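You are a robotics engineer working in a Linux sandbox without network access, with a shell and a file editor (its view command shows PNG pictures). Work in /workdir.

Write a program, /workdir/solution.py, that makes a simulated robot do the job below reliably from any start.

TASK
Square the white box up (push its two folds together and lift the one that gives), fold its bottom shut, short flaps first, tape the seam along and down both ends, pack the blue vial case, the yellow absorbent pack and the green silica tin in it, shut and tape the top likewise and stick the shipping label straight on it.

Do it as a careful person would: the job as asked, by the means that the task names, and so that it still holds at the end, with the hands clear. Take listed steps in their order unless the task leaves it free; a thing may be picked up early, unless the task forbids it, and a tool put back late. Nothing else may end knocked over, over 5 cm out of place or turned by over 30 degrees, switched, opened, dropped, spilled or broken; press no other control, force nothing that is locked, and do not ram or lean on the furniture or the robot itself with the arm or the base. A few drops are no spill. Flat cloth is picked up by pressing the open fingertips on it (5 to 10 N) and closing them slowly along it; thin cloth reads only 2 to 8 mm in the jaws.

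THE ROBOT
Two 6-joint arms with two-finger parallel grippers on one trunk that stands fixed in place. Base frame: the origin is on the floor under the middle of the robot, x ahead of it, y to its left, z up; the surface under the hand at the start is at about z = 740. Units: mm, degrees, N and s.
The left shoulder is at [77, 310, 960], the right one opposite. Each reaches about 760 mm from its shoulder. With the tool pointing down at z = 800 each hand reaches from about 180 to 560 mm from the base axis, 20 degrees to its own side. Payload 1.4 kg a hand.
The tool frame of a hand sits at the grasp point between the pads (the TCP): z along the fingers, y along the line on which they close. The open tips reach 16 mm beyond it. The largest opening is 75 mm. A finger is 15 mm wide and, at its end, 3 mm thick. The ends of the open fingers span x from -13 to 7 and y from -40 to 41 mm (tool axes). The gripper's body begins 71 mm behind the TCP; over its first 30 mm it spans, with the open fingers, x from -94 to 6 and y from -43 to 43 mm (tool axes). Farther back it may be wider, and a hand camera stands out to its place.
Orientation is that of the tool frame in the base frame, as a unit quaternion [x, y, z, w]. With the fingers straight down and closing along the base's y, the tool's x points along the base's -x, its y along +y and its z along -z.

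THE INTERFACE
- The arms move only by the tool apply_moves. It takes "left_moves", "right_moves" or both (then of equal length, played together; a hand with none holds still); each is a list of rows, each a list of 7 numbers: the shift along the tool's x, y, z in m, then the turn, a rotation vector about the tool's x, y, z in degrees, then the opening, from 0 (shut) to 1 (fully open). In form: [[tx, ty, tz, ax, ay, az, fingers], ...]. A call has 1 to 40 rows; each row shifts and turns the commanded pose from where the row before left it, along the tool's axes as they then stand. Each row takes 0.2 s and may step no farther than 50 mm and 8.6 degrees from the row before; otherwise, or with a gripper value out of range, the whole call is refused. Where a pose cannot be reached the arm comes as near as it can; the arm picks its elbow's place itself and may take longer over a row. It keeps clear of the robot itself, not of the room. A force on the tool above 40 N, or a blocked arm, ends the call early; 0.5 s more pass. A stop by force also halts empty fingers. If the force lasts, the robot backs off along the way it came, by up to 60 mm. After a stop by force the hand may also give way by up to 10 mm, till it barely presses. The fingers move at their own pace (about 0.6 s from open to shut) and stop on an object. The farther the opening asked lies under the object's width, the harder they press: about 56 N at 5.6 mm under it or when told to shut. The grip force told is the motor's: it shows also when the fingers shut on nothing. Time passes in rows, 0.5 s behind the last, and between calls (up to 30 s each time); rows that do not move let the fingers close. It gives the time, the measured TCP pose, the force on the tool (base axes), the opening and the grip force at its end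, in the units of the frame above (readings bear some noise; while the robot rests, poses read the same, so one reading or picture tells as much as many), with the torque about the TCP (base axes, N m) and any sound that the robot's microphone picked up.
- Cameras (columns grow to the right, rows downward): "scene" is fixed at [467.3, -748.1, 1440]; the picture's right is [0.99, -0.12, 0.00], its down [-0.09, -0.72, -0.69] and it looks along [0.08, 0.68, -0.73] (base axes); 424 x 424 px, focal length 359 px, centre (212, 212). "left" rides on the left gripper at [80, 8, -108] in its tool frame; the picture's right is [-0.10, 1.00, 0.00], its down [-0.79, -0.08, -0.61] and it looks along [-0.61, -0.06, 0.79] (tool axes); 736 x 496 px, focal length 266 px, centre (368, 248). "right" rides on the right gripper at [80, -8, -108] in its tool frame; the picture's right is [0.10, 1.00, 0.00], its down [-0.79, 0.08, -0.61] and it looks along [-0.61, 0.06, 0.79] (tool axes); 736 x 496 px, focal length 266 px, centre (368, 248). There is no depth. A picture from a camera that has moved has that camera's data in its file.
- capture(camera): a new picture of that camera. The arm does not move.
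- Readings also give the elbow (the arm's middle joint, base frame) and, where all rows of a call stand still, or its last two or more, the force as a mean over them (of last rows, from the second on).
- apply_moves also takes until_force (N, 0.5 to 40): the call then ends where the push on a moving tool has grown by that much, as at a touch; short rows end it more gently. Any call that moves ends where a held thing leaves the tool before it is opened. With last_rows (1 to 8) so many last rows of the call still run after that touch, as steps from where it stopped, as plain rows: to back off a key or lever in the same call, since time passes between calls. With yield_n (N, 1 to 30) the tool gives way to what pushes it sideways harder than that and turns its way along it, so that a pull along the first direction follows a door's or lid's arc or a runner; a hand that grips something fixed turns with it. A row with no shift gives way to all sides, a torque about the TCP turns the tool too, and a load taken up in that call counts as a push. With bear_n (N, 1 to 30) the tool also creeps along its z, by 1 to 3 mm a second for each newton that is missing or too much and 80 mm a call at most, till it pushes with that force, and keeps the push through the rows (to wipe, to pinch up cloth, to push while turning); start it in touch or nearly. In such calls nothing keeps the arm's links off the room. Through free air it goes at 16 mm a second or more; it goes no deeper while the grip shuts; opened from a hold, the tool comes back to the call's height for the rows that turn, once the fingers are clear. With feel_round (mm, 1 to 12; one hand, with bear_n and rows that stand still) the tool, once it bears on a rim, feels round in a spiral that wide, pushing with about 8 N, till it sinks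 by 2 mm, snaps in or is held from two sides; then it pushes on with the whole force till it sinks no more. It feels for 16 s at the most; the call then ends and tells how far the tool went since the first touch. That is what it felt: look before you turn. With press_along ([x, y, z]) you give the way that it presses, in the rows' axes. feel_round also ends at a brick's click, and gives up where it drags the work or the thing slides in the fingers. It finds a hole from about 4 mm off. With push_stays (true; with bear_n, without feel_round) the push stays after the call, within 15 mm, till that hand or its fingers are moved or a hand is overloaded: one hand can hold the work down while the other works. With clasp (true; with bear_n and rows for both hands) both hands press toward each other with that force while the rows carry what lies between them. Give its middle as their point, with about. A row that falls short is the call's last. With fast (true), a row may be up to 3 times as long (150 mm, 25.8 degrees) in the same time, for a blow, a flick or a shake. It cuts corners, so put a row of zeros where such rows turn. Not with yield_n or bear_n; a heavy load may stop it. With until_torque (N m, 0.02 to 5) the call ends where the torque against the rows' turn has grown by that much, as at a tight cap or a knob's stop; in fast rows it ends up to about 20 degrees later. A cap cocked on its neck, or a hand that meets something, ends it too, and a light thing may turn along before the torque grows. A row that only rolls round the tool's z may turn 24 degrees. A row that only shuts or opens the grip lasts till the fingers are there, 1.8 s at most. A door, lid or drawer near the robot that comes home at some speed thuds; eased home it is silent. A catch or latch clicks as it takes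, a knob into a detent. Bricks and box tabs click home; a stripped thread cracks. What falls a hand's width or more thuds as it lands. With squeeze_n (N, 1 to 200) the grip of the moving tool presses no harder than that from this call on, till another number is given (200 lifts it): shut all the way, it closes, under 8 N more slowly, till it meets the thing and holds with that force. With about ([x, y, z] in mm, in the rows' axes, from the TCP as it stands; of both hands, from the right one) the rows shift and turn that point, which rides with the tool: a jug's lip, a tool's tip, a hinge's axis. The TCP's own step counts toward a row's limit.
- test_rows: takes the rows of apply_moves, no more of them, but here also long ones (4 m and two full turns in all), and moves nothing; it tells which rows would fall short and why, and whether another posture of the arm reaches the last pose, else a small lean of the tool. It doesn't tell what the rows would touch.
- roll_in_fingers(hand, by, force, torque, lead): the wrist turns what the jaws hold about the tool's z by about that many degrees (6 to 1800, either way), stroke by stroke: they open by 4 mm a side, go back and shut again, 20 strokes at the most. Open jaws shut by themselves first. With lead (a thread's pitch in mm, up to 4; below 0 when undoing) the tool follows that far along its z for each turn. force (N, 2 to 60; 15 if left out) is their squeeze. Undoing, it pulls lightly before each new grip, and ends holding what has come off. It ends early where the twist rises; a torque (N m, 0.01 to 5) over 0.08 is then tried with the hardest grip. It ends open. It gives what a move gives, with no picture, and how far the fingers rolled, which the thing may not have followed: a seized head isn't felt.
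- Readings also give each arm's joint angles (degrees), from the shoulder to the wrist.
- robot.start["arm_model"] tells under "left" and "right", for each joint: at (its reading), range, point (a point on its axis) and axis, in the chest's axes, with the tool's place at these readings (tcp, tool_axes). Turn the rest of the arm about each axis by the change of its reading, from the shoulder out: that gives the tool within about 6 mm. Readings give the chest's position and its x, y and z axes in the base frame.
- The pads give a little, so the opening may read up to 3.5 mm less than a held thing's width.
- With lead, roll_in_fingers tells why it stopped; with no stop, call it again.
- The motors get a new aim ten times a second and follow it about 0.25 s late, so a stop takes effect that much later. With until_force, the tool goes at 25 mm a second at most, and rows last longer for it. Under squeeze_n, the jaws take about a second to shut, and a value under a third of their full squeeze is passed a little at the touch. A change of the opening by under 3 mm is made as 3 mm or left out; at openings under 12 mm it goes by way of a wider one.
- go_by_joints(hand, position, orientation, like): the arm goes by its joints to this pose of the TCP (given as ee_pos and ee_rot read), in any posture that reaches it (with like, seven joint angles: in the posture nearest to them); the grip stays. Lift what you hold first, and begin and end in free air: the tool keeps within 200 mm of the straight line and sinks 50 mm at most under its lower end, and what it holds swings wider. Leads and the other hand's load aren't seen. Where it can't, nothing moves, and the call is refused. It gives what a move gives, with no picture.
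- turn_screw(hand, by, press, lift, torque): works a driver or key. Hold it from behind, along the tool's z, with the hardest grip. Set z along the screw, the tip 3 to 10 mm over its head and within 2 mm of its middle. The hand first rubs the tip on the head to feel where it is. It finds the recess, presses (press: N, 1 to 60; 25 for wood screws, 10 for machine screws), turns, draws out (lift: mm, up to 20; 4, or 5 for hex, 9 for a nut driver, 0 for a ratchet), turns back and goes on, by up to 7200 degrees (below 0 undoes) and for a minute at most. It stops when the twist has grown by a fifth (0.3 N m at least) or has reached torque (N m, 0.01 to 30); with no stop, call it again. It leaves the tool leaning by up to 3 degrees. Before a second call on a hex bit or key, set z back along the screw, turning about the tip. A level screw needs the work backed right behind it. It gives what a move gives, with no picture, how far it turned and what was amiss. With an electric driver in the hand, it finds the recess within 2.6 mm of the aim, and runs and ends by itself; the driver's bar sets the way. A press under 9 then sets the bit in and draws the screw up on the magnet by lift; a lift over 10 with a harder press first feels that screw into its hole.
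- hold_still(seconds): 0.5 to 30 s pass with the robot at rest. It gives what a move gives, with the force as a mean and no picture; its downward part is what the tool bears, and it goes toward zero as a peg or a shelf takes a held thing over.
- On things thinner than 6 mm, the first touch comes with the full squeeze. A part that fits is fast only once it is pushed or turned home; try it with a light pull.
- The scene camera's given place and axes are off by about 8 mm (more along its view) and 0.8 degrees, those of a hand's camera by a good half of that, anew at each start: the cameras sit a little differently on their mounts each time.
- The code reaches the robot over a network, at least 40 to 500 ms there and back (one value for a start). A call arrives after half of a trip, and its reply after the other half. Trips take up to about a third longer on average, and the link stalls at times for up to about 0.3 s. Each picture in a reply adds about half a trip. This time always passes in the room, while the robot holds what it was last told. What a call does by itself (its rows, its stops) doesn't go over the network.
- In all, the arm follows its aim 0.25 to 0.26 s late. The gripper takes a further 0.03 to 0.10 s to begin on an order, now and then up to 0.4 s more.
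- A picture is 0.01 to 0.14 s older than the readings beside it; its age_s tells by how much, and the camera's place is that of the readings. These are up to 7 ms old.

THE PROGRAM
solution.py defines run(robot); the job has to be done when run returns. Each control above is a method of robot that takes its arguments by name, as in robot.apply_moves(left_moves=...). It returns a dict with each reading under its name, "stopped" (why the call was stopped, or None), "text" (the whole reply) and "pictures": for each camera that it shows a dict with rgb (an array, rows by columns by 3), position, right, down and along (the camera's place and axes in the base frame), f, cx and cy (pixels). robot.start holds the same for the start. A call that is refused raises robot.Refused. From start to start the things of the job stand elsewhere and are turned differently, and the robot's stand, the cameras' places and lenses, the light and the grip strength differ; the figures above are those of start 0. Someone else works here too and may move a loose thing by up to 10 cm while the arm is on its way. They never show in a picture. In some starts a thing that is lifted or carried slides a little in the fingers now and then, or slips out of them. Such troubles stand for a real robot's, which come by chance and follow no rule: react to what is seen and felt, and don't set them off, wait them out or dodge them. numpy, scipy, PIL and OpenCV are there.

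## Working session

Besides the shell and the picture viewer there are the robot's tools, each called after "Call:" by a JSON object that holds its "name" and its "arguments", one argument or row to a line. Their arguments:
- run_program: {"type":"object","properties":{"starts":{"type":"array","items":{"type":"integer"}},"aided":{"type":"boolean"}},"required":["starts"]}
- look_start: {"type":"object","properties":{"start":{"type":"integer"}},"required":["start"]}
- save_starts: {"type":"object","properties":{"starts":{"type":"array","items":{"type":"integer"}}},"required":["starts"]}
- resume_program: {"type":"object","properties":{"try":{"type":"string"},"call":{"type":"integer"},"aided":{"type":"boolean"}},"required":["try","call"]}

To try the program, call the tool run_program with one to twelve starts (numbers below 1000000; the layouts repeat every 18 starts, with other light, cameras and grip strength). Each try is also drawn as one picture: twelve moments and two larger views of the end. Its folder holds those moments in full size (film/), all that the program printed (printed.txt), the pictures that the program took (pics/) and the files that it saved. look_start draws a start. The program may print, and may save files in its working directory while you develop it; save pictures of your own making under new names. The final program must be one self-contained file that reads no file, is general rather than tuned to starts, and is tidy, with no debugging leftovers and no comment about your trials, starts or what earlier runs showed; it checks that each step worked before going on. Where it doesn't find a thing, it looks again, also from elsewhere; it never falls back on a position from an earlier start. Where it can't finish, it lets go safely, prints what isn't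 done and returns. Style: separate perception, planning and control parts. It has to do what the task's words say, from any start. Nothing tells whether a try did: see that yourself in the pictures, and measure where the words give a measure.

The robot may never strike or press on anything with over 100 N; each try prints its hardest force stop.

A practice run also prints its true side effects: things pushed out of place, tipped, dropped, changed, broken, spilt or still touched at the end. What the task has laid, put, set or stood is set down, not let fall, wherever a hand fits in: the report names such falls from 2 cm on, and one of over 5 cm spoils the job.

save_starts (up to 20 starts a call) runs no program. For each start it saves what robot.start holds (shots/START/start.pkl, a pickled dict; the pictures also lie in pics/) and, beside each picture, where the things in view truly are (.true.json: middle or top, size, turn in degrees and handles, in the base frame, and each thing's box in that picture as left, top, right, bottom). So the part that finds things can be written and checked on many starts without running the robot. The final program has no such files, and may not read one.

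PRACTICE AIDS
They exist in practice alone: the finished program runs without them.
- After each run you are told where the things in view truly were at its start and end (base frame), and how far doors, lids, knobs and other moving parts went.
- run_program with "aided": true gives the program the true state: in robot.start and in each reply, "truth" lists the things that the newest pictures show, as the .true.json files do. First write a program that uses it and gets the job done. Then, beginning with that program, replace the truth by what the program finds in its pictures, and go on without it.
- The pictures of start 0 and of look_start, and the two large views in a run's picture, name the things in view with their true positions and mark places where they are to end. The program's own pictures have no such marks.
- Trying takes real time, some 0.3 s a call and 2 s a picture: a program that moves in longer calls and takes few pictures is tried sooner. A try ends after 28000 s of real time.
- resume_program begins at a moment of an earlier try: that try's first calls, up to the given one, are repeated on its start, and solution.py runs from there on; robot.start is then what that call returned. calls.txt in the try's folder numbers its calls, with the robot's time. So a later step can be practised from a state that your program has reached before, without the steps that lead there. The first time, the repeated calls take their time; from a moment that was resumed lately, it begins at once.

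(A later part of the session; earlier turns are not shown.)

View /workdir/v/scenes0.png

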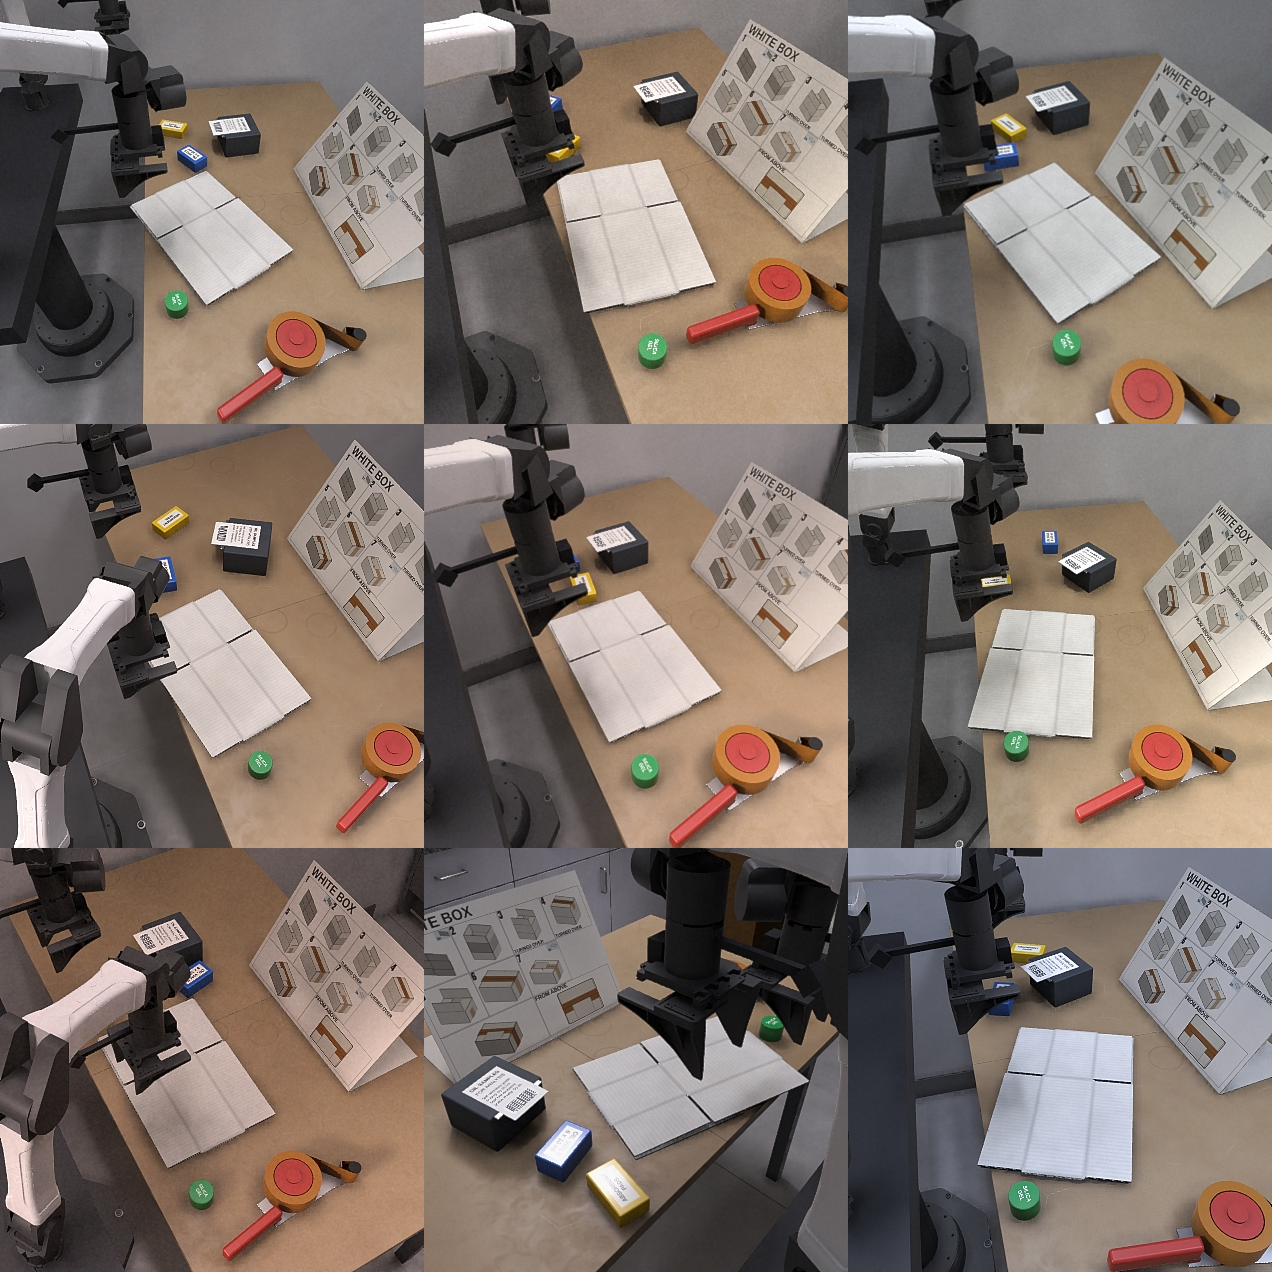

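View /workdir/v/scenes1.png

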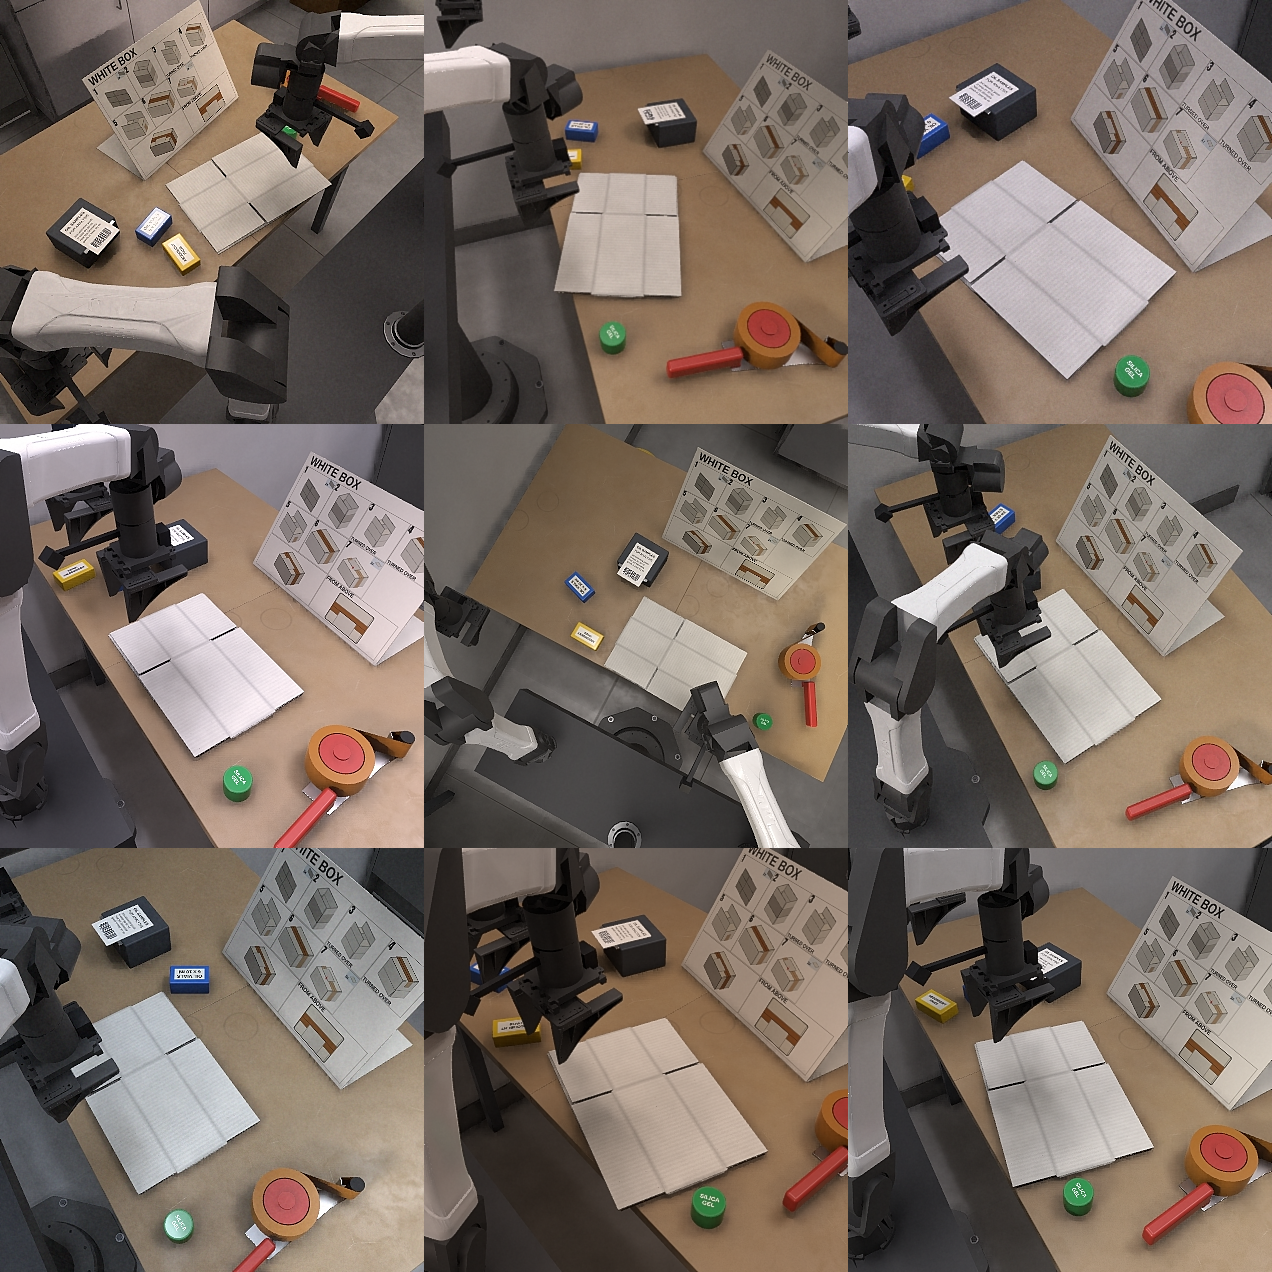

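```bash
cd /workdir; python3 -c "
import pickle, json
for i in [4,6]:
    print('---',i)
    seen={}
    for c in ['scene','right','left']:
        for t in json.load(open(f'shots/{i}/pics/000_{c}.true.json'))['things']:
            seen.setdefault(t['name'],t)
    for n,t in seen.items():
        t.pop('box',None)
        print('  ',json.dumps(t))
for i in range(18):
    s=pickle.load(open(f'shots/{i}/start.pkl','rb'))
    p=s['pictures']
    print(i,s['left_ee_pos'],s['right_ee_pos'],s['chest position'],p['scene']['position'],p['scene']['f'],p['left']['f'],p['right']['f'],p['left']['rgb'].shape, p['scene']['rgb'].shape)
"; pip list 2>/dev/null
```

```text
--- 4
   {"name": "white box", "centre": [495.0, -25.0, 742.0], "size": [220.0, 101.0, 4.0], "yaw": -90.0, "tilt": 0, "foot_top_z": [740.0, 744.0]}
   {"name": "blue vial case", "centre": [490.0, 277.0, 759.0], "size": [85.0, 50.0, 38.0], "yaw": 91.0, "tilt": 0, "foot_top_z": [740.0, 778.0]}
   {"name": "white box inside", "top": [450.0, -25.0, 818.0], "size": [208.0, 138.0], "yaw": -90.0}
   {"name": "yellow absorbent pack", "centre": [490.0, 149.0, 755.0], "size": [90.0, 52.0, 30.0], "yaw": -100.0, "tilt": 0, "foot_top_z": [740.0, 770.0]}
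   {"name": "green silica tin", "centre": [400.0, -365.0, 758.0], "size": [48.0, 48.0, 36.0], "yaw": -90.0, "tilt": 0, "foot_top_z": [740.0, 776.0]}
   {"name": "shipping label", "centre": [615.0, 240.0, 815.0], "size": [76.0, 114.0, 0.0], "yaw": -90.0, "tilt": 0, "foot_top_z": [814.0, 816.0]}
   {"name": "white box back bottom flap", "centre": [406.0, -175.0, 751.0], "handles": [[376.0, -211.0, 751.0]], "moves": "turns", "axis": [0.0, -1.0, 0.0], "pivot": [444.0, -175.0, 751.0], "now": 0.0, "shut_open": [90.0, 0.0]}
   {"name": "white box right bottom flap", "centre": [410.0, -210.0, 744.0], "handles": [[380.0, -186.0, 744.0]], "moves": "turns", "axis": [0.0, 1.0, -0.03], "pivot": [448.0, -210.0, 744.0], "now": -0.0, "shut_open": [90.0, 0.0]}
   {"name": "white box front bottom flap", "centre": [406.0, -25.0, 742.0], "handles": [[376.0, 11.0, 742.0]], "moves": "turns", "axis": [0.0, 1.0, 0.0], "pivot": [444.0, -25.0, 742.0], "now": 0.0, "shut_open": [90.0, 0.0]}
   {"name": "white box left bottom flap", "centre": [410.0, 10.0, 748.0], "handles": [[380.0, -14.0, 749.0]], "moves": "turns", "axis": [0.0, -1.0, 0.03], "pivot": [448.0, 10.0, 748.0], "now": 0.0, "shut_open": [90.0, 0.0]}
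   {"name": "white box back wall", "centre": [495.0, -175.0, 751.0], "moves": "turns", "axis": [-1.0, 0.0, 0.0], "pivot": [495.0, -285.0, 749.0], "now": 178.0, "shut_open": [90.0, 0.0]}
   {"name": "white box left wall", "centre": [495.0, 10.0, 748.0], "moves": "turns", "axis": [-1.0, 0.0, 0.0], "pivot": [495.0, -65.0, 749.0], "now": 2.0, "shut_open": [90.0, 0.0]}
   {"name": "white box right wall", "centre": [495.0, -210.0, 744.0], "moves": "turns", "axis": [-1.0, 0.0, 0.0], "pivot": [495.0, -135.0, 743.0], "now": 2.0, "shut_open": [90.0, 0.0]}
   {"name": "label feeder", "centre": [641.0, 240.0, 777.0], "size": [120.0, 118.0, 75.0], "yaw": -90.0, "tilt": 0, "foot_top_z": [740.0, 815.0]}
   {"name": "white box left top flap", "centre": [580.0, 10.0, 748.0], "handles": [[610.0, 10.0, 748.0]], "moves": "turns", "axis": [0.0, 1.0, -0.03], "pivot": [542.0, 10.0, 748.0], "now": 0.0, "shut_open": [90.0, 0.0]}
   {"name": "white box back top flap", "centre": [584.0, -175.0, 751.0], "handles": [[614.0, -175.0, 751.0]], "moves": "turns", "axis": [0.0, 1.0, 0.0], "pivot": [546.0, -175.0, 751.0], "now": 0.0, "shut_open": [90.0, 0.0]}
--- 6
   {"name": "blue vial case", "centre": [594.0, 175.0, 759.0], "size": [85.0, 50.0, 38.0], "yaw": -166.0, "tilt": 0, "foot_top_z": [740.0, 778.0]}
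   {"name": "white box inside", "top": [400.0, 25.0, 818.0], "size": [208.0, 138.0], "yaw": -90.0}
   {"name": "yellow absorbent pack", "centre": [339.0, 218.0, 755.0], "size": [90.0, 52.0, 30.0], "yaw": 116.0, "tilt": 0, "foot_top_z": [740.0, 770.0]}
   {"name": "green silica tin", "centre": [350.0, -315.0, 758.0], "size": [48.0, 48.0, 36.0], "yaw": -90.0, "tilt": 0, "foot_top_z": [740.0, 776.0]}
   {"name": "shipping label", "centre": [565.0, 290.0, 815.0], "size": [76.0, 114.0, 0.0], "yaw": -90.0, "tilt": 0, "foot_top_z": [814.0, 816.0]}
   {"name": "white box back bottom flap", "centre": [356.0, -125.0, 751.0], "handles": [[326.0, -161.0, 751.0]], "moves": "turns", "axis": [0.0, -1.0, 0.0], "pivot": [394.0, -125.0, 751.0], "now": 0.0, "shut_open": [90.0, 0.0]}
   {"name": "white box back wall", "centre": [445.0, -125.0, 751.0], "moves": "turns", "axis": [-1.0, 0.0, 0.0], "pivot": [445.0, -235.0, 749.0], "now": 178.0, "shut_open": [90.0, 0.0]}
   {"name": "white box right wall", "centre": [445.0, -160.0, 744.0], "moves": "turns", "axis": [-1.0, 0.0, 0.0], "pivot": [445.0, -85.0, 743.0], "now": 2.0, "shut_open": [90.0, 0.0]}
   {"name": "white box front bottom flap", "centre": [356.0, 25.0, 742.0], "handles": [[326.0, 61.0, 742.0]], "moves": "turns", "axis": [0.0, 1.0, 0.0], "pivot": [394.0, 25.0, 742.0], "now": 0.0, "shut_open": [90.0, 0.0]}
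   {"name": "white box left bottom flap", "centre": [360.0, 60.0, 748.0], "handles": [[330.0, 36.0, 749.0]], "moves": "turns", "axis": [0.0, -1.0, 0.03], "pivot": [398.0, 60.0, 748.0], "now": 0.0, "shut_open": [90.0, 0.0]}
   {"name": "white box back top flap", "centre": [534.0, -125.0, 751.0], "handles": [[564.0, -125.0, 751.0]], "moves": "turns", "axis": [0.0, 1.0, 0.0], "pivot": [496.0, -125.0, 751.0], "now": 0.0, "shut_open": [90.0, 0.0]}
   {"name": "white box left wall", "centre": [445.0, 60.0, 748.0], "moves": "turns", "axis": [-1.0, 0.0, 0.0], "pivot": [445.0, -15.0, 749.0], "now": 2.0, "shut_open": [90.0, 0.0]}
   {"name": "white box front top flap", "centre": [534.0, 25.0, 742.0], "handles": [[564.0, 25.0, 742.0]], "moves": "turns", "axis": [0.0, -1.0, 0.0], "pivot": [496.0, 25.0, 742.0], "now": 0.0, "shut_open": [90.0, 0.0]}
   {"name": "white box left top flap", "centre": [530.0, 60.0, 748.0], "handles": [[560.0, 60.0, 748.0]], "moves": "turns", "axis": [0.0, 1.0, -0.03], "pivot": [492.0, 60.0, 748.0], "now": 0.0, "shut_open": [90.0, 0.0]}
   {"name": "red tape gun", "centre": [479.0, -396.0, 769.0], "size": [307.0, 125.0, 58.0], "yaw": 10.0, "tilt": 0, "foot_top_z": [740.0, 798.0], "handles": [[390.0, -429.0, 769.0]]}
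   {"name": "label feeder", "centre": [591.0, 290.0, 777.0], "size": [120.0, 118.0, 75.0], "yaw": -90.0, "tilt": 0, "foot_top_z": [740.0, 815.0]}
0 [272.4, 450.3, 978.2] [352.1, -179.1, 955.8] [-0.1, -0.0, 959.9] [ 467.3 -748.1 1440. ] 358.6 265.8 265.8 (496, 736, 3) (424, 424, 3)
1 [334.1, 211.9, 955.8] [322.2, -86.9, 956.0] [-0.1, -0.1, 960.0] [ 301.4 -632.2 1465.8] 447.1 265.8 265.8 (496, 736, 3) (424, 424, 3)
2 [310.1, 541.7, 956.6] [305.8, -134.3, 955.7] [0.1, 0.1, 960.1] [ 365.5 -670.  1447.8] 444.1 265.8 265.8 (496, 736, 3) (424, 424, 3)
3 [329.8, 327.7, 1008.8] [272.8, -16.2, 956.4] [-0.2, 0.0, 960.1] [ 241.5 -556.2 1850.4] 575.4 265.8 265.8 (496, 736, 3) (424, 424, 3)
4 [380.9, 211.3, 955.7] [306.8, -130.4, 979.7] [-0.1, 0.1, 959.9] [ 249.9 -634.1 1432.2] 407.5 265.8 265.8 (496, 736, 3) (424, 424, 3)
5 [339.3, 256.5, 1022.9] [271.6, -26.9, 955.8] [0.2, 0.0, 960.2] [ 340.8 -584.3 1426.4] 365.0 265.8 265.8 (496, 736, 3) (424, 424, 3)
6 [283.4, 176.5, 1004.9] [312.2, -117.2, 956.1] [-0.0, -0.0, 959.9] [ 171.3 -673.2 1833.2] 582.5 265.8 265.8 (496, 736, 3) (424, 424, 3)
7 [285.5, 174.8, 1021.1] [270.6, -43.4, 955.8] [0.1, -0.1, 960.2] [  63.1  555.4 1351. ] 490.3 265.8 265.8 (496, 736, 3) (424, 424, 3)
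8 [328.0, 222.9, 955.7] [269.2, -51.5, 955.7] [-0.2, -0.2, 959.9] [ 281.7 -637.  1394.8] 453.0 265.8 265.8 (496, 736, 3) (424, 424, 3)
9 [255.1, 471.0, 1007.0] [315.9, -111.4, 994.5] [0.0, -0.0, 960.0] [  31.9  424.4 1638.7] 421.8 265.8 265.8 (496, 736, 3) (424, 424, 3)
10 [224.9, 497.2, 1018.4] [320.7, -97.8, 955.7] [-0.1, -0.0, 960.0] [ 340.3 -650.2 1487.4] 424.5 265.8 265.8 (496, 736, 3) (424, 424, 3)
11 [320.5, 385.6, 1030.5] [273.4, 7.0, 956.2] [-0.2, 0.2, 960.0] [ 257.6 -354.3 1507.3] 545.2 265.8 265.8 (496, 736, 3) (424, 424, 3)
12 [308.7, 127.9, 955.6] [307.3, -131.9, 976.8] [-0.1, 0.0, 960.1] [ 130.9 -673.9 1454.2] 446.6 265.8 265.8 (496, 736, 3) (424, 424, 3)
13 [219.9, 613.0, 955.4] [273.2, -23.5, 955.7] [-0.1, 0.1, 960.2] [ 315.9  163.6 1835.5] 354.9 265.8 265.8 (496, 736, 3) (424, 424, 3)
14 [312.8, 117.1, 998.1] [310.6, -121.4, 955.9] [-0.0, 0.1, 959.9] [ 148.8 -657.  1864.3] 582.5 265.8 265.8 (496, 736, 3) (424, 424, 3)
15 [284.3, 273.5, 997.6] [273.3, -13.5, 989.1] [-0.1, -0.0, 959.9] [ 311.7 -378.8 1568.6] 473.0 265.8 265.8 (496, 736, 3) (424, 424, 3)
16 [318.0, 100.6, 956.0] [312.2, -118.1, 955.8] [-0.2, 0.1, 960.0] [  81.6 -583.5 1418.9] 518.8 265.8 265.8 (496, 736, 3) (424, 424, 3)
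17 [291.7, 162.0, 997.3] [319.4, -98.7, 956.0] [-0.1, -0.1, 960.1] [ 146.2 -645.2 1417.3] 451.8 265.8 265.8 (496, 736, 3) (424, 424, 3)
```

Call:
{"name": "look_start", "arguments": {
  "start": 4
}}

```text
clock: 0.0
left_ee_pos: [380.9, 211.3, 955.7]
left_ee_rot: [0.003, 1.0, 0.002, 0.002]
left_force: [0.1, -1.1, 0.1]
left_ft_torque: [-0.02, -0.03, 0.03]
left_grip_width: 75.0
left_gripper_force: 0.0
left_joint angles: [13.8, 22.8, 0.0, 82.5, 74.4, 90.2, 13.5]
left_elbow: [179.0, 271.0, 1203.2]
right_ee_pos: [306.8, -130.4, 979.7]
right_ee_rot: [-0.002, 1.0, 0.004, -0.001]
right_force: [-1.4, -0.7, 0.0]
right_ft_torque: [0.01, -0.02, -0.01]
right_grip_width: 75.0
right_gripper_force: 0.1
right_joint angles: [30.1, 14.1, 0.0, 88.8, 77.0, 89.6, 29.8]
right_elbow: [133.0, -258.0, 1215.9]
chest position: [-0.1, 0.1, 959.9]
chest axes: [[1.0, -0.0002, 0.0], [0.0002, 1.0, 0.0], [0.0, 0.0, 1.0]]
pictures: runs/002_start4/pics/000_scene.png, runs/002_start4/pics/000_right.png, runs/002_start4/pics/000_left.png
```

View /workdir/runs/002_start4/pics/000_scene.png

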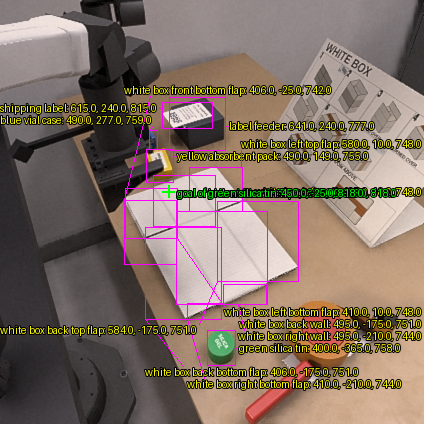

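View /workdir/shots/4/pics/000_right.png

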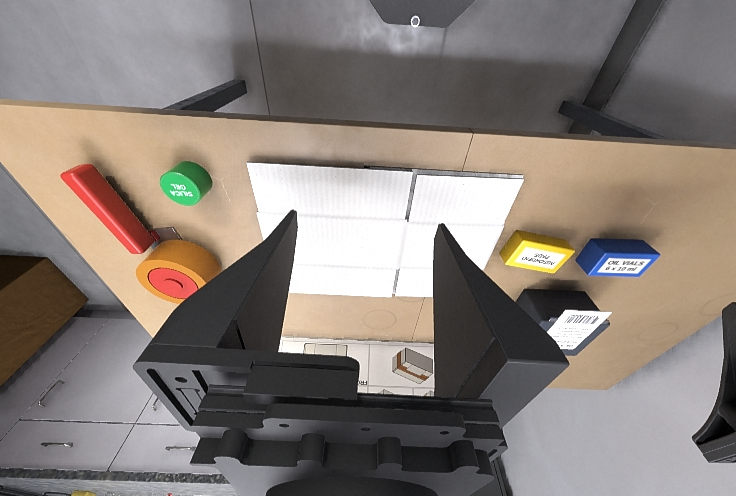

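```bash
cd /workdir; python3 -c "
import numpy, scipy, cv2, PIL
print(numpy.__version__, scipy.__version__, cv2.__version__, PIL.__version__)
for m in ['mujoco','matplotlib','numba','torch','sklearn','skimage']:
    try:
        __import__(m); print(m,'yes')
    except Exception as e: print(m,'no')
"; which gcc g++ cc
```

```text
2.3.5 1.16.1 4.12.0 12.3.0
mujoco yes
matplotlib no
numba no
torch no
sklearn no
skimage nowhich: no gcc in (/usr/local/sbin:/usr/local/bin:/usr/sbin:/usr/bin:/sbin:/bin)
which: no g++ in (/usr/local/sbin:/usr/local/bin:/usr/sbin:/usr/bin:/sbin:/bin)
which: no cc in (/usr/local/sbin:/usr/local/bin:/usr/sbin:/usr/bin:/sbin:/bin)
```

```bash
mkdir -p /workdir/dev && cd /workdir/dev && cat > fitkin.py <<'EOF'
import pickle, numpy as np
from scipy.spatial.transform import Rotation as Rot
def rot(ax,deg): return Rot.from_rotvec(np.array(ax,float)/np.linalg.norm(ax)*np.radians(deg)).as_matrix()
for i in [0,1,5,9]:
  s=pickle.load(open(f'../shots/{i}/start.pkl','rb'))
  for h in ['left','right']:
    m=s['arm_model'][h]
    P=[np.array(p) for p in m['point']]; A=[np.array(a) for a in m['axis']]
    tcp=np.array(m['tcp']); T=np.array(m['tool_axes']).T
    zero=[0,0,0,0,0,90,0]
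    for j in range(7):
        if j==2: continue
        R=rot(A[j],zero[j]-m['at'][j]); c=P[j].copy()
        for k in range(j+1,7):
            P[k]=c+R@(P[k]-c); A[k]=R@A[k]
        tcp=c+R@(tcp-c); T=R@T
    np.set_printoptions(precision=2,suppress=True,linewidth=200)
    print(i,h,[p.round(1).tolist() for p in P],tcp)
    print('    ',[a.round(3).tolist() for a in A],T.T.round(3).tolist())
EOF
python3 fitkin.py; python3 -c "import mujoco; print(mujoco.__version__)"
```

```text
0 left [[60.0, 300.0, -40.9], [80.0, 300.0, -0.0], [80.0, 300.0, -0.0], [80.0, 300.0, 264.0], [20.0, 300.0, 508.9], [-19.6, 300.0, 583.0], [20.0, 300.0, 618.2]] [ 63.94 300.03 749.29]
     [[0.0, 0.0, -1.0], [-0.0, 1.0, 0.0], [0.0, 0.0, 0.0], [-0.0, 1.0, 0.0], [-0.0, 1.0, -0.0], [-1.0, -0.0, -0.0], [0.0, 0.0, -1.0]] [[1.0, 0.0, 0.0], [-0.0, 1.0, 0.0], [-0.0, -0.0, 1.0]]
0 right [[60.0, -300.0, -40.9], [80.0, -299.9, 0.0], [80.0, -299.9, 0.0], [80.0, -300.0, 264.0], [20.0, -300.0, 509.0], [-19.5, -300.0, 583.0], [20.0, -300.0, 618.3]] [  64.   -299.94  749.27]
     [[0.0, 0.0, 1.0], [-0.0, 1.0, 0.0], [0.0, 0.0, 0.0], [-0.0, 1.0, 0.0], [-0.0, 1.0, -0.0], [1.0, 0.0, 0.0], [0.0, 0.0, 1.0]] [[1.0, 0.0, 0.0], [0.0, 1.0, -0.0], [0.0, 0.0, 1.0]]
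1 left [[60.0, 300.0, -40.9], [80.0, 300.0, 0.0], [80.0, 300.0, 0.0], [80.0, 299.9, 264.0], [20.0, 300.0, 509.0], [-19.5, 300.0, 583.0], [20.0, 300.0, 618.3]] [ 63.97 300.04 749.28]
     [[0.0, 0.0, -1.0], [-0.0, 1.0, 0.0], [0.0, 0.0, 0.0], [-0.0, 1.0, -0.0], [-0.0, 1.0, 0.0], [-1.0, -0.0, -0.0], [0.0, -0.0, -1.0]] [[1.0, 0.0, 0.0], [-0.0, 1.0, -0.0], [-0.0, 0.0, 1.0]]
1 right [[60.0, -300.0, -40.9], [80.0, -300.0, 0.0], [80.0, -300.0, 0.0], [80.0, -300.0, 264.0], [19.9, -300.0, 509.0], [-19.5, -300.0, 583.0], [19.9, -300.0, 618.3]] [  63.92 -299.99  749.26]
     [[0.0, 0.0, 1.0], [-0.0, 1.0, 0.0], [0.0, 0.0, 0.0], [-0.0, 1.0, -0.0], [-0.0, 1.0, -0.0], [1.0, 0.0, -0.0], [0.0, -0.0, 1.0]] [[1.0, 0.0, -0.0], [-0.0, 1.0, 0.0], [0.0, -0.0, 1.0]]
5 left [[60.0, 300.0, -40.9], [80.0, 299.9, 0.0], [80.0, 299.9, 0.0], [80.0, 300.0, 264.0], [20.0, 300.0, 509.1], [-19.4, 300.0, 583.2], [20.0, 300.0, 618.4]] [ 64.08 300.04 749.4 ]
     [[0.0, 0.0, -1.0], [-0.0, 1.0, 0.0], [0.0, 0.0, 0.0], [-0.0, 1.0, 0.0], [-0.0, 1.0, -0.0], [-1.0, -0.0, 0.0], [-0.0, -0.0, -1.0]] [[1.0, 0.0, -0.0], [-0.0, 1.0, -0.0], [0.0, 0.0, 1.0]]
5 right [[60.0, -300.0, -40.9], [80.0, -300.0, 0.0], [80.0, -300.0, 0.0], [79.9, -300.0, 264.0], [19.9, -300.0, 509.1], [-19.5, -300.0, 583.1], [20.0, -300.0, 618.4]] [  63.97 -300.01  749.39]
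     [[0.0, 0.0, 1.0], [0.0, 1.0, 0.0], [0.0, 0.0, 0.0], [0.0, 1.0, -0.0], [0.0, 1.0, -0.0], [1.0, -0.0, 0.0], [-0.0, -0.0, 1.0]] [[1.0, -0.0, 0.0], [0.0, 1.0, 0.0], [-0.0, -0.0, 1.0]]
9 left [[60.0, 300.0, -40.9], [80.0, 300.0, -0.0], [80.0, 300.0, -0.0], [80.0, 300.0, 264.0], [20.0, 300.0, 509.0], [-19.5, 300.0, 583.0], [20.0, 300.0, 618.3]] [ 64.03 300.04 749.38]
     [[0.0, 0.0, -1.0], [0.0, 1.0, 0.0], [0.0, 0.0, 0.0], [0.0, 1.0, 0.0], [0.0, 1.0, 0.0], [-1.0, 0.0, -0.0], [0.0, 0.0, -1.0]] [[1.0, -0.0, -0.0], [0.0, 1.0, 0.0], [-0.0, -0.0, 1.0]]
9 right [[60.0, -300.0, -40.9], [80.0, -300.0, 0.0], [80.0, -300.0, 0.0], [80.0, -300.0, 264.0], [19.9, -300.0, 509.0], [-19.5, -300.0, 582.9], [19.9, -300.0, 618.3]] [  63.92 -300.02  749.25]
     [[0.0, 0.0, 1.0], [-0.0, 1.0, 0.0], [0.0, 0.0, 0.0], [-0.0, 1.0, -0.0], [-0.0, 1.0, 0.0], [1.0, 0.0, 0.0], [-0.0, 0.0, 1.0]] [[1.0, 0.0, 0.0], [-0.0, 1.0, -0.0], [-0.0, 0.0, 1.0]]
3.10.0
```

```bash
cd /workdir/dev && cat > kin.py <<'EOF'
import numpy as np
from scipy.spatial.transform import Rotation as Rot
def Rx(a):
    c,s=np.cos(np.radians(a)),np.sin(np.radians(a)); return np.array([[1,0,0],[0,c,-s],[0,s,c]])
def Ry(a):
    c,s=np.cos(np.radians(a)),np.sin(np.radians(a)); return np.array([[c,0,s],[0,1,0],[-s,0,c]])
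def Rz(a):
    c,s=np.cos(np.radians(a)),np.sin(np.radians(a)); return np.array([[c,-s,0],[s,c,0],[0,0,1]])
def V(*a): return np.array(a,float)
def unit(v): v=np.asarray(v,float); return v/np.linalg.norm(v)
SIDE={'left':1.0,'right':-1.0}
LO=V(-148,-88,2,-88,-88,-118); HI=V(148,118,175,88,88,118)
TOOL=V(44,0,166.3)
def canon(hand,j):
    s=-SIDE[hand]
    return V(s*j[0],j[1],j[3],j[4],s*(j[5]-90),s*j[6])
def uncanon(hand,q):
    s=-SIDE[hand]
    return [s*q[0],q[1],0.0,q[2],q[3],s*q[4]+90,s*q[5]]
def chain(hand,q):
    p=V(60,300*SIDE[hand],960); R=Rz(q[0]); F=[(p,R)]
    for d,r in ((V(20,0,0),Ry(q[1])),(V(0,0,264),Ry(q[2])),(V(-60,0,245),Ry(q[3])),(V(0,0,74),Rx(q[4])),(V(0,0,0),Rz(q[5])),(TOOL,np.eye(3))):
        p=p+R@d; R=R@r; F.append((p,R))
    return F
def fk(hand,q): return chain(hand,q)[-1]
def ik(hand,p,R):
    w=p-R@TOOL-V(60,300*SIDE[hand],960)
    a=np.degrees(np.arctan2(w[1],w[0]))
    L=Rz(-a)@R; z=L[:,2]
    phi=-np.degrees(np.arcsin(np.clip(z[1],-1,1))); th=np.degrees(np.arctan2(z[0],z[2]))
    if th<-60: th+=360
    r=np.hypot(w[0],w[1])-20-74*np.sin(np.radians(th)); h=w[2]-74*np.cos(np.radians(th))
    l1,l2=264.0,np.hypot(60,245); off=np.degrees(np.arctan2(60,245))
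    c=(r*r+h*h-l1*l1-l2*l2)/(2*l1*l2)
    if abs(c)>1: return None
    e=np.degrees(np.arccos(c))
    q2=np.degrees(np.arctan2(r,h)-np.arctan2(l2*np.sin(np.radians(e)),l1+l2*c))
    q4=e+off
    M=(Ry(th)@Rx(phi)).T@L
    return V(a,q2,q4,th-q2-q4,phi,np.degrees(np.arctan2(M[1,0],M[0,0])))
def margin(hand,p,R):
    q=ik(hand,p,R)
    if q is None: return -99
    m=np.minimum(q-LO,HI-q); m[2]=min(m[2],q[2]-20)
    return m.min()
def frame(z,x):
    z=unit(z); x=np.asarray(x,float); x=unit(x-z*(x@z)); return np.column_stack([x,np.cross(z,x),z])
DOWN=frame((0,0,-1),(-1,0,0))
EOF
python3 -c "
from kin import *
import pickle
np.set_printoptions(precision=2,suppress=True,linewidth=200)
s=pickle.load(open('../shots/0/start.pkl','rb'))
for h in SIDE:
    q=canon(h,s[h+'_joint angles']); p,R=fk(h,q); print(q,p,s[h+'_ee_pos'],Rot.from_matrix(R).as_quat(),ik(h,p,R))
# reach map for the right hand, tool down and tilted outward
for z in (750,850,920,1000):
  for tilt in (0,20,45,90):
    ok=[r for r in range(50,800,10) if margin('right',V(60+r,-300,z),Ry(-tilt)@DOWN)>1]
    print(z,tilt,ok[:1],ok[-1:])
"

```

```text
[30.1  5.2 99.6 74.9 -0.5 29.8] [272.55 450.17 978.04] [272.4, 450.3, 978.2] [-0.    1.    0.01  0.  ] [30.1  5.2 99.6 74.9 -0.5 29.8]
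[19.7 18.5 88.4 72.7 -0.3 19.4] [ 352.1  -178.96  956.04] [352.1, -179.1, 955.8] [-0.  1.  0.  0.] [19.7 18.5 88.4 72.7 -0.3 19.4]
750 0 [70] [490]
750 20 [150] [570]
750 45 [250] [670]
750 90 [590] [740]
850 0 [50] [470]
850 20 [50] [550]
850 45 [140] [660]
850 90 [540] [770]
920 0 [50] [430]
920 20 [50] [530]
920 45 [100] [640]
920 90 [440] [770]
1000 0 [110] [340]
1000 20 [70] [490]
1000 45 [90] [610]
1000 90 [300] [760]
```

```bash
cd /workdir/dev && cat > lib0.py <<'EOF'
import pickle, cv2
np.set_printoptions(precision=1,suppress=True,linewidth=200)
class Bot:
    def __init__(s,robot):
        s.r=robot; s.last=robot.start; s.n=0
        s.cmd={h:s.pose(h) for h in SIDE}
        s.grip={h:min(1.0,s.last[h+'_grip_width']/75) for h in SIDE}
    def pose(s,h):
        return np.array(s.last[h+'_ee_pos'],float),Rot.from_quat(s.last[h+'_ee_rot']).as_matrix()
    def show(s,tag):
        o=f"{tag} t={s.last['clock']} stop={s.last['stopped']}"
        for h in SIDE:
            p,R=s.pose(h); cp,cR=s.cmd[h]
            o+=f"\n   {h[0]} p={p} dp={p-cp} dR={np.degrees(Rot.from_matrix(R@cR.T).as_rotvec())} F={np.array(s.last[h+'_force'])} w={s.last[h+'_grip_width']} q={canon(h,s.last[h+'_joint angles'])}"
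        print(o)
    def move(s,left=None,right=None,step=40,turn=8,tag='',**kw):
        # each of left/right: list of (p,R,grip)
        W={h:w for h,w in (('left',left),('right',right)) if w is not None}
        W={h:([w] if isinstance(w,tuple) else w) for h,w in W.items()}
        rows={h:[] for h in W}; cur={h:s.cmd[h] for h in W}
        for k in range(max(len(w) for w in W.values())):
            n=1; seg={}
            for h,w in W.items():
                p,R,g=w[min(k,len(w)-1)]; p0,R0=cur[h]
                p=p0 if p is None else np.asarray(p,float); R=R0 if R is None else R
                rv=Rot.from_matrix(R0.T@R).as_rotvec(); seg[h]=(p0,R0,p,rv,g)
                n=max(n,int(np.ceil(np.linalg.norm(p-p0)/step)),int(np.ceil(np.degrees(np.linalg.norm(rv))/turn)))
                cur[h]=(p,R)
            for h,(p0,R0,p,rv,g) in seg.items():
                if g is not None: s.grip[h]=g
                for i in range(n):
                    Ri=R0@Rot.from_rotvec(rv*i/n).as_matrix()
                    rows[h].append([*map(float,Ri.T@(p-p0)/n/1000),*map(float,np.degrees(rv)/n),float(s.grip[h])])
        N=len(next(iter(rows.values())))
        for a in range(0,N,40):
            s.last=s.r.apply_moves(**{h+'_moves':r[a:a+40] for h,r in rows.items()},**kw)
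            if s.last['stopped']: break
        s.cmd.update(cur); s.show(tag)
        return s.last
    def snap(s,cam,name=None):
        o=s.r.capture(camera=cam); p=o['pictures'][cam]
        if name:
            pickle.dump(p,open(name+'.pkl','wb')); cv2.imwrite(name+'.png',p['rgb'][:,:,::-1])
        return p
EOF
cat > e1.py <<'EOF'
def run(robot):
    b=Bot(robot)
    o=b.move(right=(V(400,-200,1000),Rz(20)@Ry(-30)@DOWN,1),tag='a')
    print(o['text']); print(list(o.keys()), list(o['pictures'].keys()))
    b.move(right=(None,None,1),tag='zero')
    b.move(right=(None,None,1),tag='zero')
    b.move(right=(None,None,1),tag='zero')
    b.move(right=(V(560,-100,1100),Rz(10)@Ry(-75)@DOWN,1),tag='card')
    b.snap('right','card1')
    b.move(right=(V(660,-100,1060),Rz(10)@Ry(-75)@DOWN,1),tag='card')
    b.snap('right','card2')
    b.move(right=(V(660,-150,960),Rz(0)@Ry(-65)@DOWN,1),tag='card')
    b.snap('right','card3')
    b.move(right=(V(620,-400,900),Rz(-10)@Ry(-35)@DOWN,1),tag='gun')
    b.snap('right','gun1')
    b.move(right=(V(700,-400,860),Rz(-10)@Ry(-50)@DOWN,1),tag='gun')
    b.snap('right','gun2')
    b.move(left=(V(620,240,900),Rz(0)@Ry(-45)@DOWN,1),tag='label')
    b.snap('left','label1')
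    b.snap('scene','scene1')
    o=robot.test_rows(left_moves=[[0,0,0.5,0,0,0,1]]); print(o)
EOF
cat kin.py lib0.py e1.py > ../solution.py
```

```text
(no output)
```

Call:
{"name": "run_program", "arguments": {
  "starts": [4]
}}

```text
start 4: the program ran to its end; ended at 16 s after 18 calls; force stops 0; side effects: none; picture: runs/003_start4/film.png
truly, at the start (base frame, mm): white box middle [495.0, -25.0, 742.0], turned -90.0 degrees; blue vial case middle [490.0, 277.0, 759.0], turned 91.0 degrees; white box inside top [450.0, -25.0, 818.0], turned -90.0 degrees; yellow absorbent pack middle [490.0, 149.0, 755.0], turned -100.0 degrees; green silica tin middle [400.0, -365.0, 758.0], turned -90.0 degrees; shipping label middle [615.0, 240.0, 815.0], turned -90.0 degrees; white box back bottom flap middle [406.0, -175.0, 751.0], turned to 0.0 degrees (shut 90.0, open 0.0); white box right bottom flap middle [410.0, -210.0, 744.0], turned to -0.0 degrees (shut 90.0, open 0.0); white box front bottom flap middle [406.0, -25.0, 742.0], turned to 0.0 degrees (shut 90.0, open 0.0); white box left bottom flap middle [410.0, 10.0, 748.0], turned to 0.0 degrees (shut 90.0, open 0.0); white box back wall middle [495.0, -175.0, 751.0], turned to 178.0 degrees (shut 90.0, open 0.0); white box left wall middle [495.0, 10.0, 748.0], turned to 2.0 degrees (shut 90.0, open 0.0); white box right wall middle [495.0, -210.0, 744.0], turned to 2.0 degrees (shut 90.0, open 0.0); label feeder middle [641.0, 240.0, 777.0], turned -90.0 degrees; white box left top flap middle [580.0, 10.0, 748.0], turned to 0.0 degrees (shut 90.0, open 0.0); white box back top flap middle [584.0, -175.0, 751.0], turned to 0.0 degrees (shut 90.0, open 0.0)
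truly, at the end (base frame, mm): blue vial case middle [490.0, 277.0, 759.0], turned 91.0 degrees; green silica tin middle [400.0, -365.0, 758.0], turned -90.0 degrees; shipping label middle [615.0, 240.0, 815.0], turned -90.0 degrees; label feeder middle [641.0, 240.0, 777.0], turned -90.0 degrees; red tape gun middle [529.0, -446.0, 769.0], turned 10.0 degrees; white box right top flap middle [580.0, -210.0, 744.0], turned to -0.0 degrees (shut 90.0, open 0.0); white box left top flap middle [580.0, 10.0, 748.0], turned to 0.0 degrees (shut 90.0, open 0.0); white box back top flap middle [584.0, -175.0, 751.0], turned to 0.0 degrees (shut 90.0, open 0.0); white box right wall middle [495.0, -210.0, 744.0], turned to 2.0 degrees (shut 90.0, open 0.0); white box front top flap middle [584.0, -25.0, 742.0], turned to 0.0 degrees (shut 90.0, open 0.0); white box back wall middle [495.0, -175.0, 751.0], turned to 178.0 degrees (shut 90.0, open 0.0); box leaflet middle [889.0, -100.0, 873.0], turned -90.0 degrees; white box right bottom flap middle [410.0, -210.0, 744.0], turned to -0.0 degrees (shut 90.0, open 0.0); white box back bottom flap middle [406.0, -175.0, 751.0], turned to 0.0 degrees (shut 90.0, open 0.0)
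truly, parts that move: white box back bottom flap turns from 90 (shut) to 0 (open) degrees: 0 at the start, 0 to 0 on the way, 0 at the end; white box right bottom flap turns from 90 (shut) to 0 (open) degrees: -0 at the start, -0 to -0 on the way, -0 at the end; white box front bottom flap turns from 90 (shut) to 0 (open) degrees: 0 at the start, 0 to 0 on the way, 0 at the end; white box left bottom flap turns from 90 (shut) to 0 (open) degrees: 0 at the start, 0 to 0 on the way, 0 at the end; white box back wall turns from 90 (shut) to 0 (open) degrees: 178 at the start, 178 to 178 on the way, 178 at the end; white box left wall turns from 90 (shut) to 0 (open) degrees: 2 at the start, 2 to 2 on the way, 2 at the end; white box right wall turns from 90 (shut) to 0 (open) degrees: 2 at the start, 2 to 2 on the way, 2 at the end; white box left top flap turns from 90 (shut) to 0 (open) degrees: 0 at the start, 0 to 0 on the way, 0 at the end
-0.5] w=75.0 q=[-13.8  22.8  82.5  74.4  -0.3 -13.5]
   r p=[ 399.6 -200.2  999.6] dp=[-0.4 -0.2 -0.4] dR=[-0.5  0.4 -0.6] F=[2.1 1.7 1.4] w=75.0 q=[ 16.1   0.4 101.9  48.2  -1.3  -3. ]
zero t=4.2 stop=None
   l p=[380.9 211.2 955.7] dp=[ 0.  -0.1  0. ] dR=[-0.  -0.1 -0. ] F=[-0.3  0.4  0. ] w=75.0 q=[-13.8  22.8  82.5  74.4  -0.3 -13.5]
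   r p=[ 399.5 -200.2  999.6] dp=[-0.5 -0.2 -0.4] dR=[-0.5  0.4 -0.6] F=[1.7 1.1 1.4] w=75.0 q=[ 16.1   0.4 101.9  48.2  -1.3  -3. ]
card t=6.1 stop=None
   l p=[380.9 211.3 955.7] dp=[0. 0. 0.] dR=[-0.  -0.1 -0. ] F=[-0.5 -0.1  0. ] w=75.0 q=[-13.8  22.8  82.5  74.4  -0.3 -13.5]
   r p=[ 558.3  -99.3 1099.7] dp=[-1.7  0.7 -0.3] dR=[-0.1  0.5  0.2] F=[-2.3 -3.  -1.4] w=75.0 q=[26.3 10.9 95.6 -0.4 15.5  4.4]
card t=7.6 stop=None
   l p=[380.9 211.3 955.7] dp=[0. 0. 0.] dR=[-0.  -0.1 -0. ] F=[ 0.   0.  -0.1] w=75.0 q=[-13.8  22.8  82.5  74.4  -0.2 -13.5]
   r p=[ 660.  -100.6 1061.5] dp=[ 0.  -0.6  1.5] dR=[ 0.   0.1 -0.3] F=[-5.  -2.6 -1.4] w=75.0 q=[21.  32.6 74.7 -1.9 11.   3.1]
card t=9.2 stop=None
   l p=[380.9 211.3 955.7] dp=[0. 0. 0.] dR=[-0.  -0.1 -0. ] F=[-0.2  0.6 -0.1] w=75.0 q=[-13.8  22.8  82.5  74.4  -0.2 -13.5]
   r p=[ 661.2 -150.2  962.3] dp=[ 1.2 -0.2  2.3] dR=[-0.4 -0.1  0.4] F=[-3.9 -0.9  0.2] w=75.0 q=[17.7 37.8 80.7 -2.6 15.8  7.1]
gun t=11.6 stop=None
   l p=[380.9 211.2 955.7] dp=[ 0.  -0.1  0. ] dR=[-0.  -0.1 -0. ] F=[-0.4 -0.3 -0.4] w=75.0 q=[-13.9  22.8  82.5  74.4  -0.2 -13.5]
   r p=[ 621.5 -399.9  902.4] dp=[1.5 0.1 2.4] dR=[ 0.  -0.6 -0.6] F=[-6.   0.6 -0.4] w=75.0 q=[-10.1  47.4  59.7  37.3   0.2   0.4]
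gun t=13.1 stop=None
   l p=[380.9 211.3 955.7] dp=[0. 0. 0.] dR=[-0.  -0.1 -0. ] F=[ 0.2 -0.2  0.2] w=75.0 q=[-13.8  22.8  82.5  74.4  -0.2 -13.5]
   r p=[ 698.4 -399.5  862.1] dp=[-1.6  0.5  2.1] dR=[-0.1  0.5  0.3] F=[-7.   1.2  0. ] w=75.0 q=[-8.6 58.2 56.5 15.8  0.9  0.5]
label t=15.5 stop=None
   l p=[619.7 239.1 901.6] dp=[-0.3 -0.9  1.6] dR=[-0.4  0.1  0.1] F=[-6.3  0.1 -0.5] w=75.0 q=[-7.2 37.8 81.1 16.4 -4.8 -5.5]
   r p=[ 699.7 -399.4  862.7] dp=[-0.3  0.6  2.7] dR=[-0.2  0.1  0.1] F=[ 0.  -0.2  1.6] w=75.0 q=[-8.6 58.2 56.5 15.5  1.1  0.6]
{'stopped': None, 'text': 'left hand would fall short: row 1 (row 1: the arm is stretched; short by 344.0 mm and 0.0 degrees; no clear posture reaches the last pose from here)', 'left hand would fall short': 'row 1 (row 1: the arm is stretched; short by 344.0 mm and 0.0 degrees; no clear posture reaches the last pose from here)', 'pictures': {}}
```

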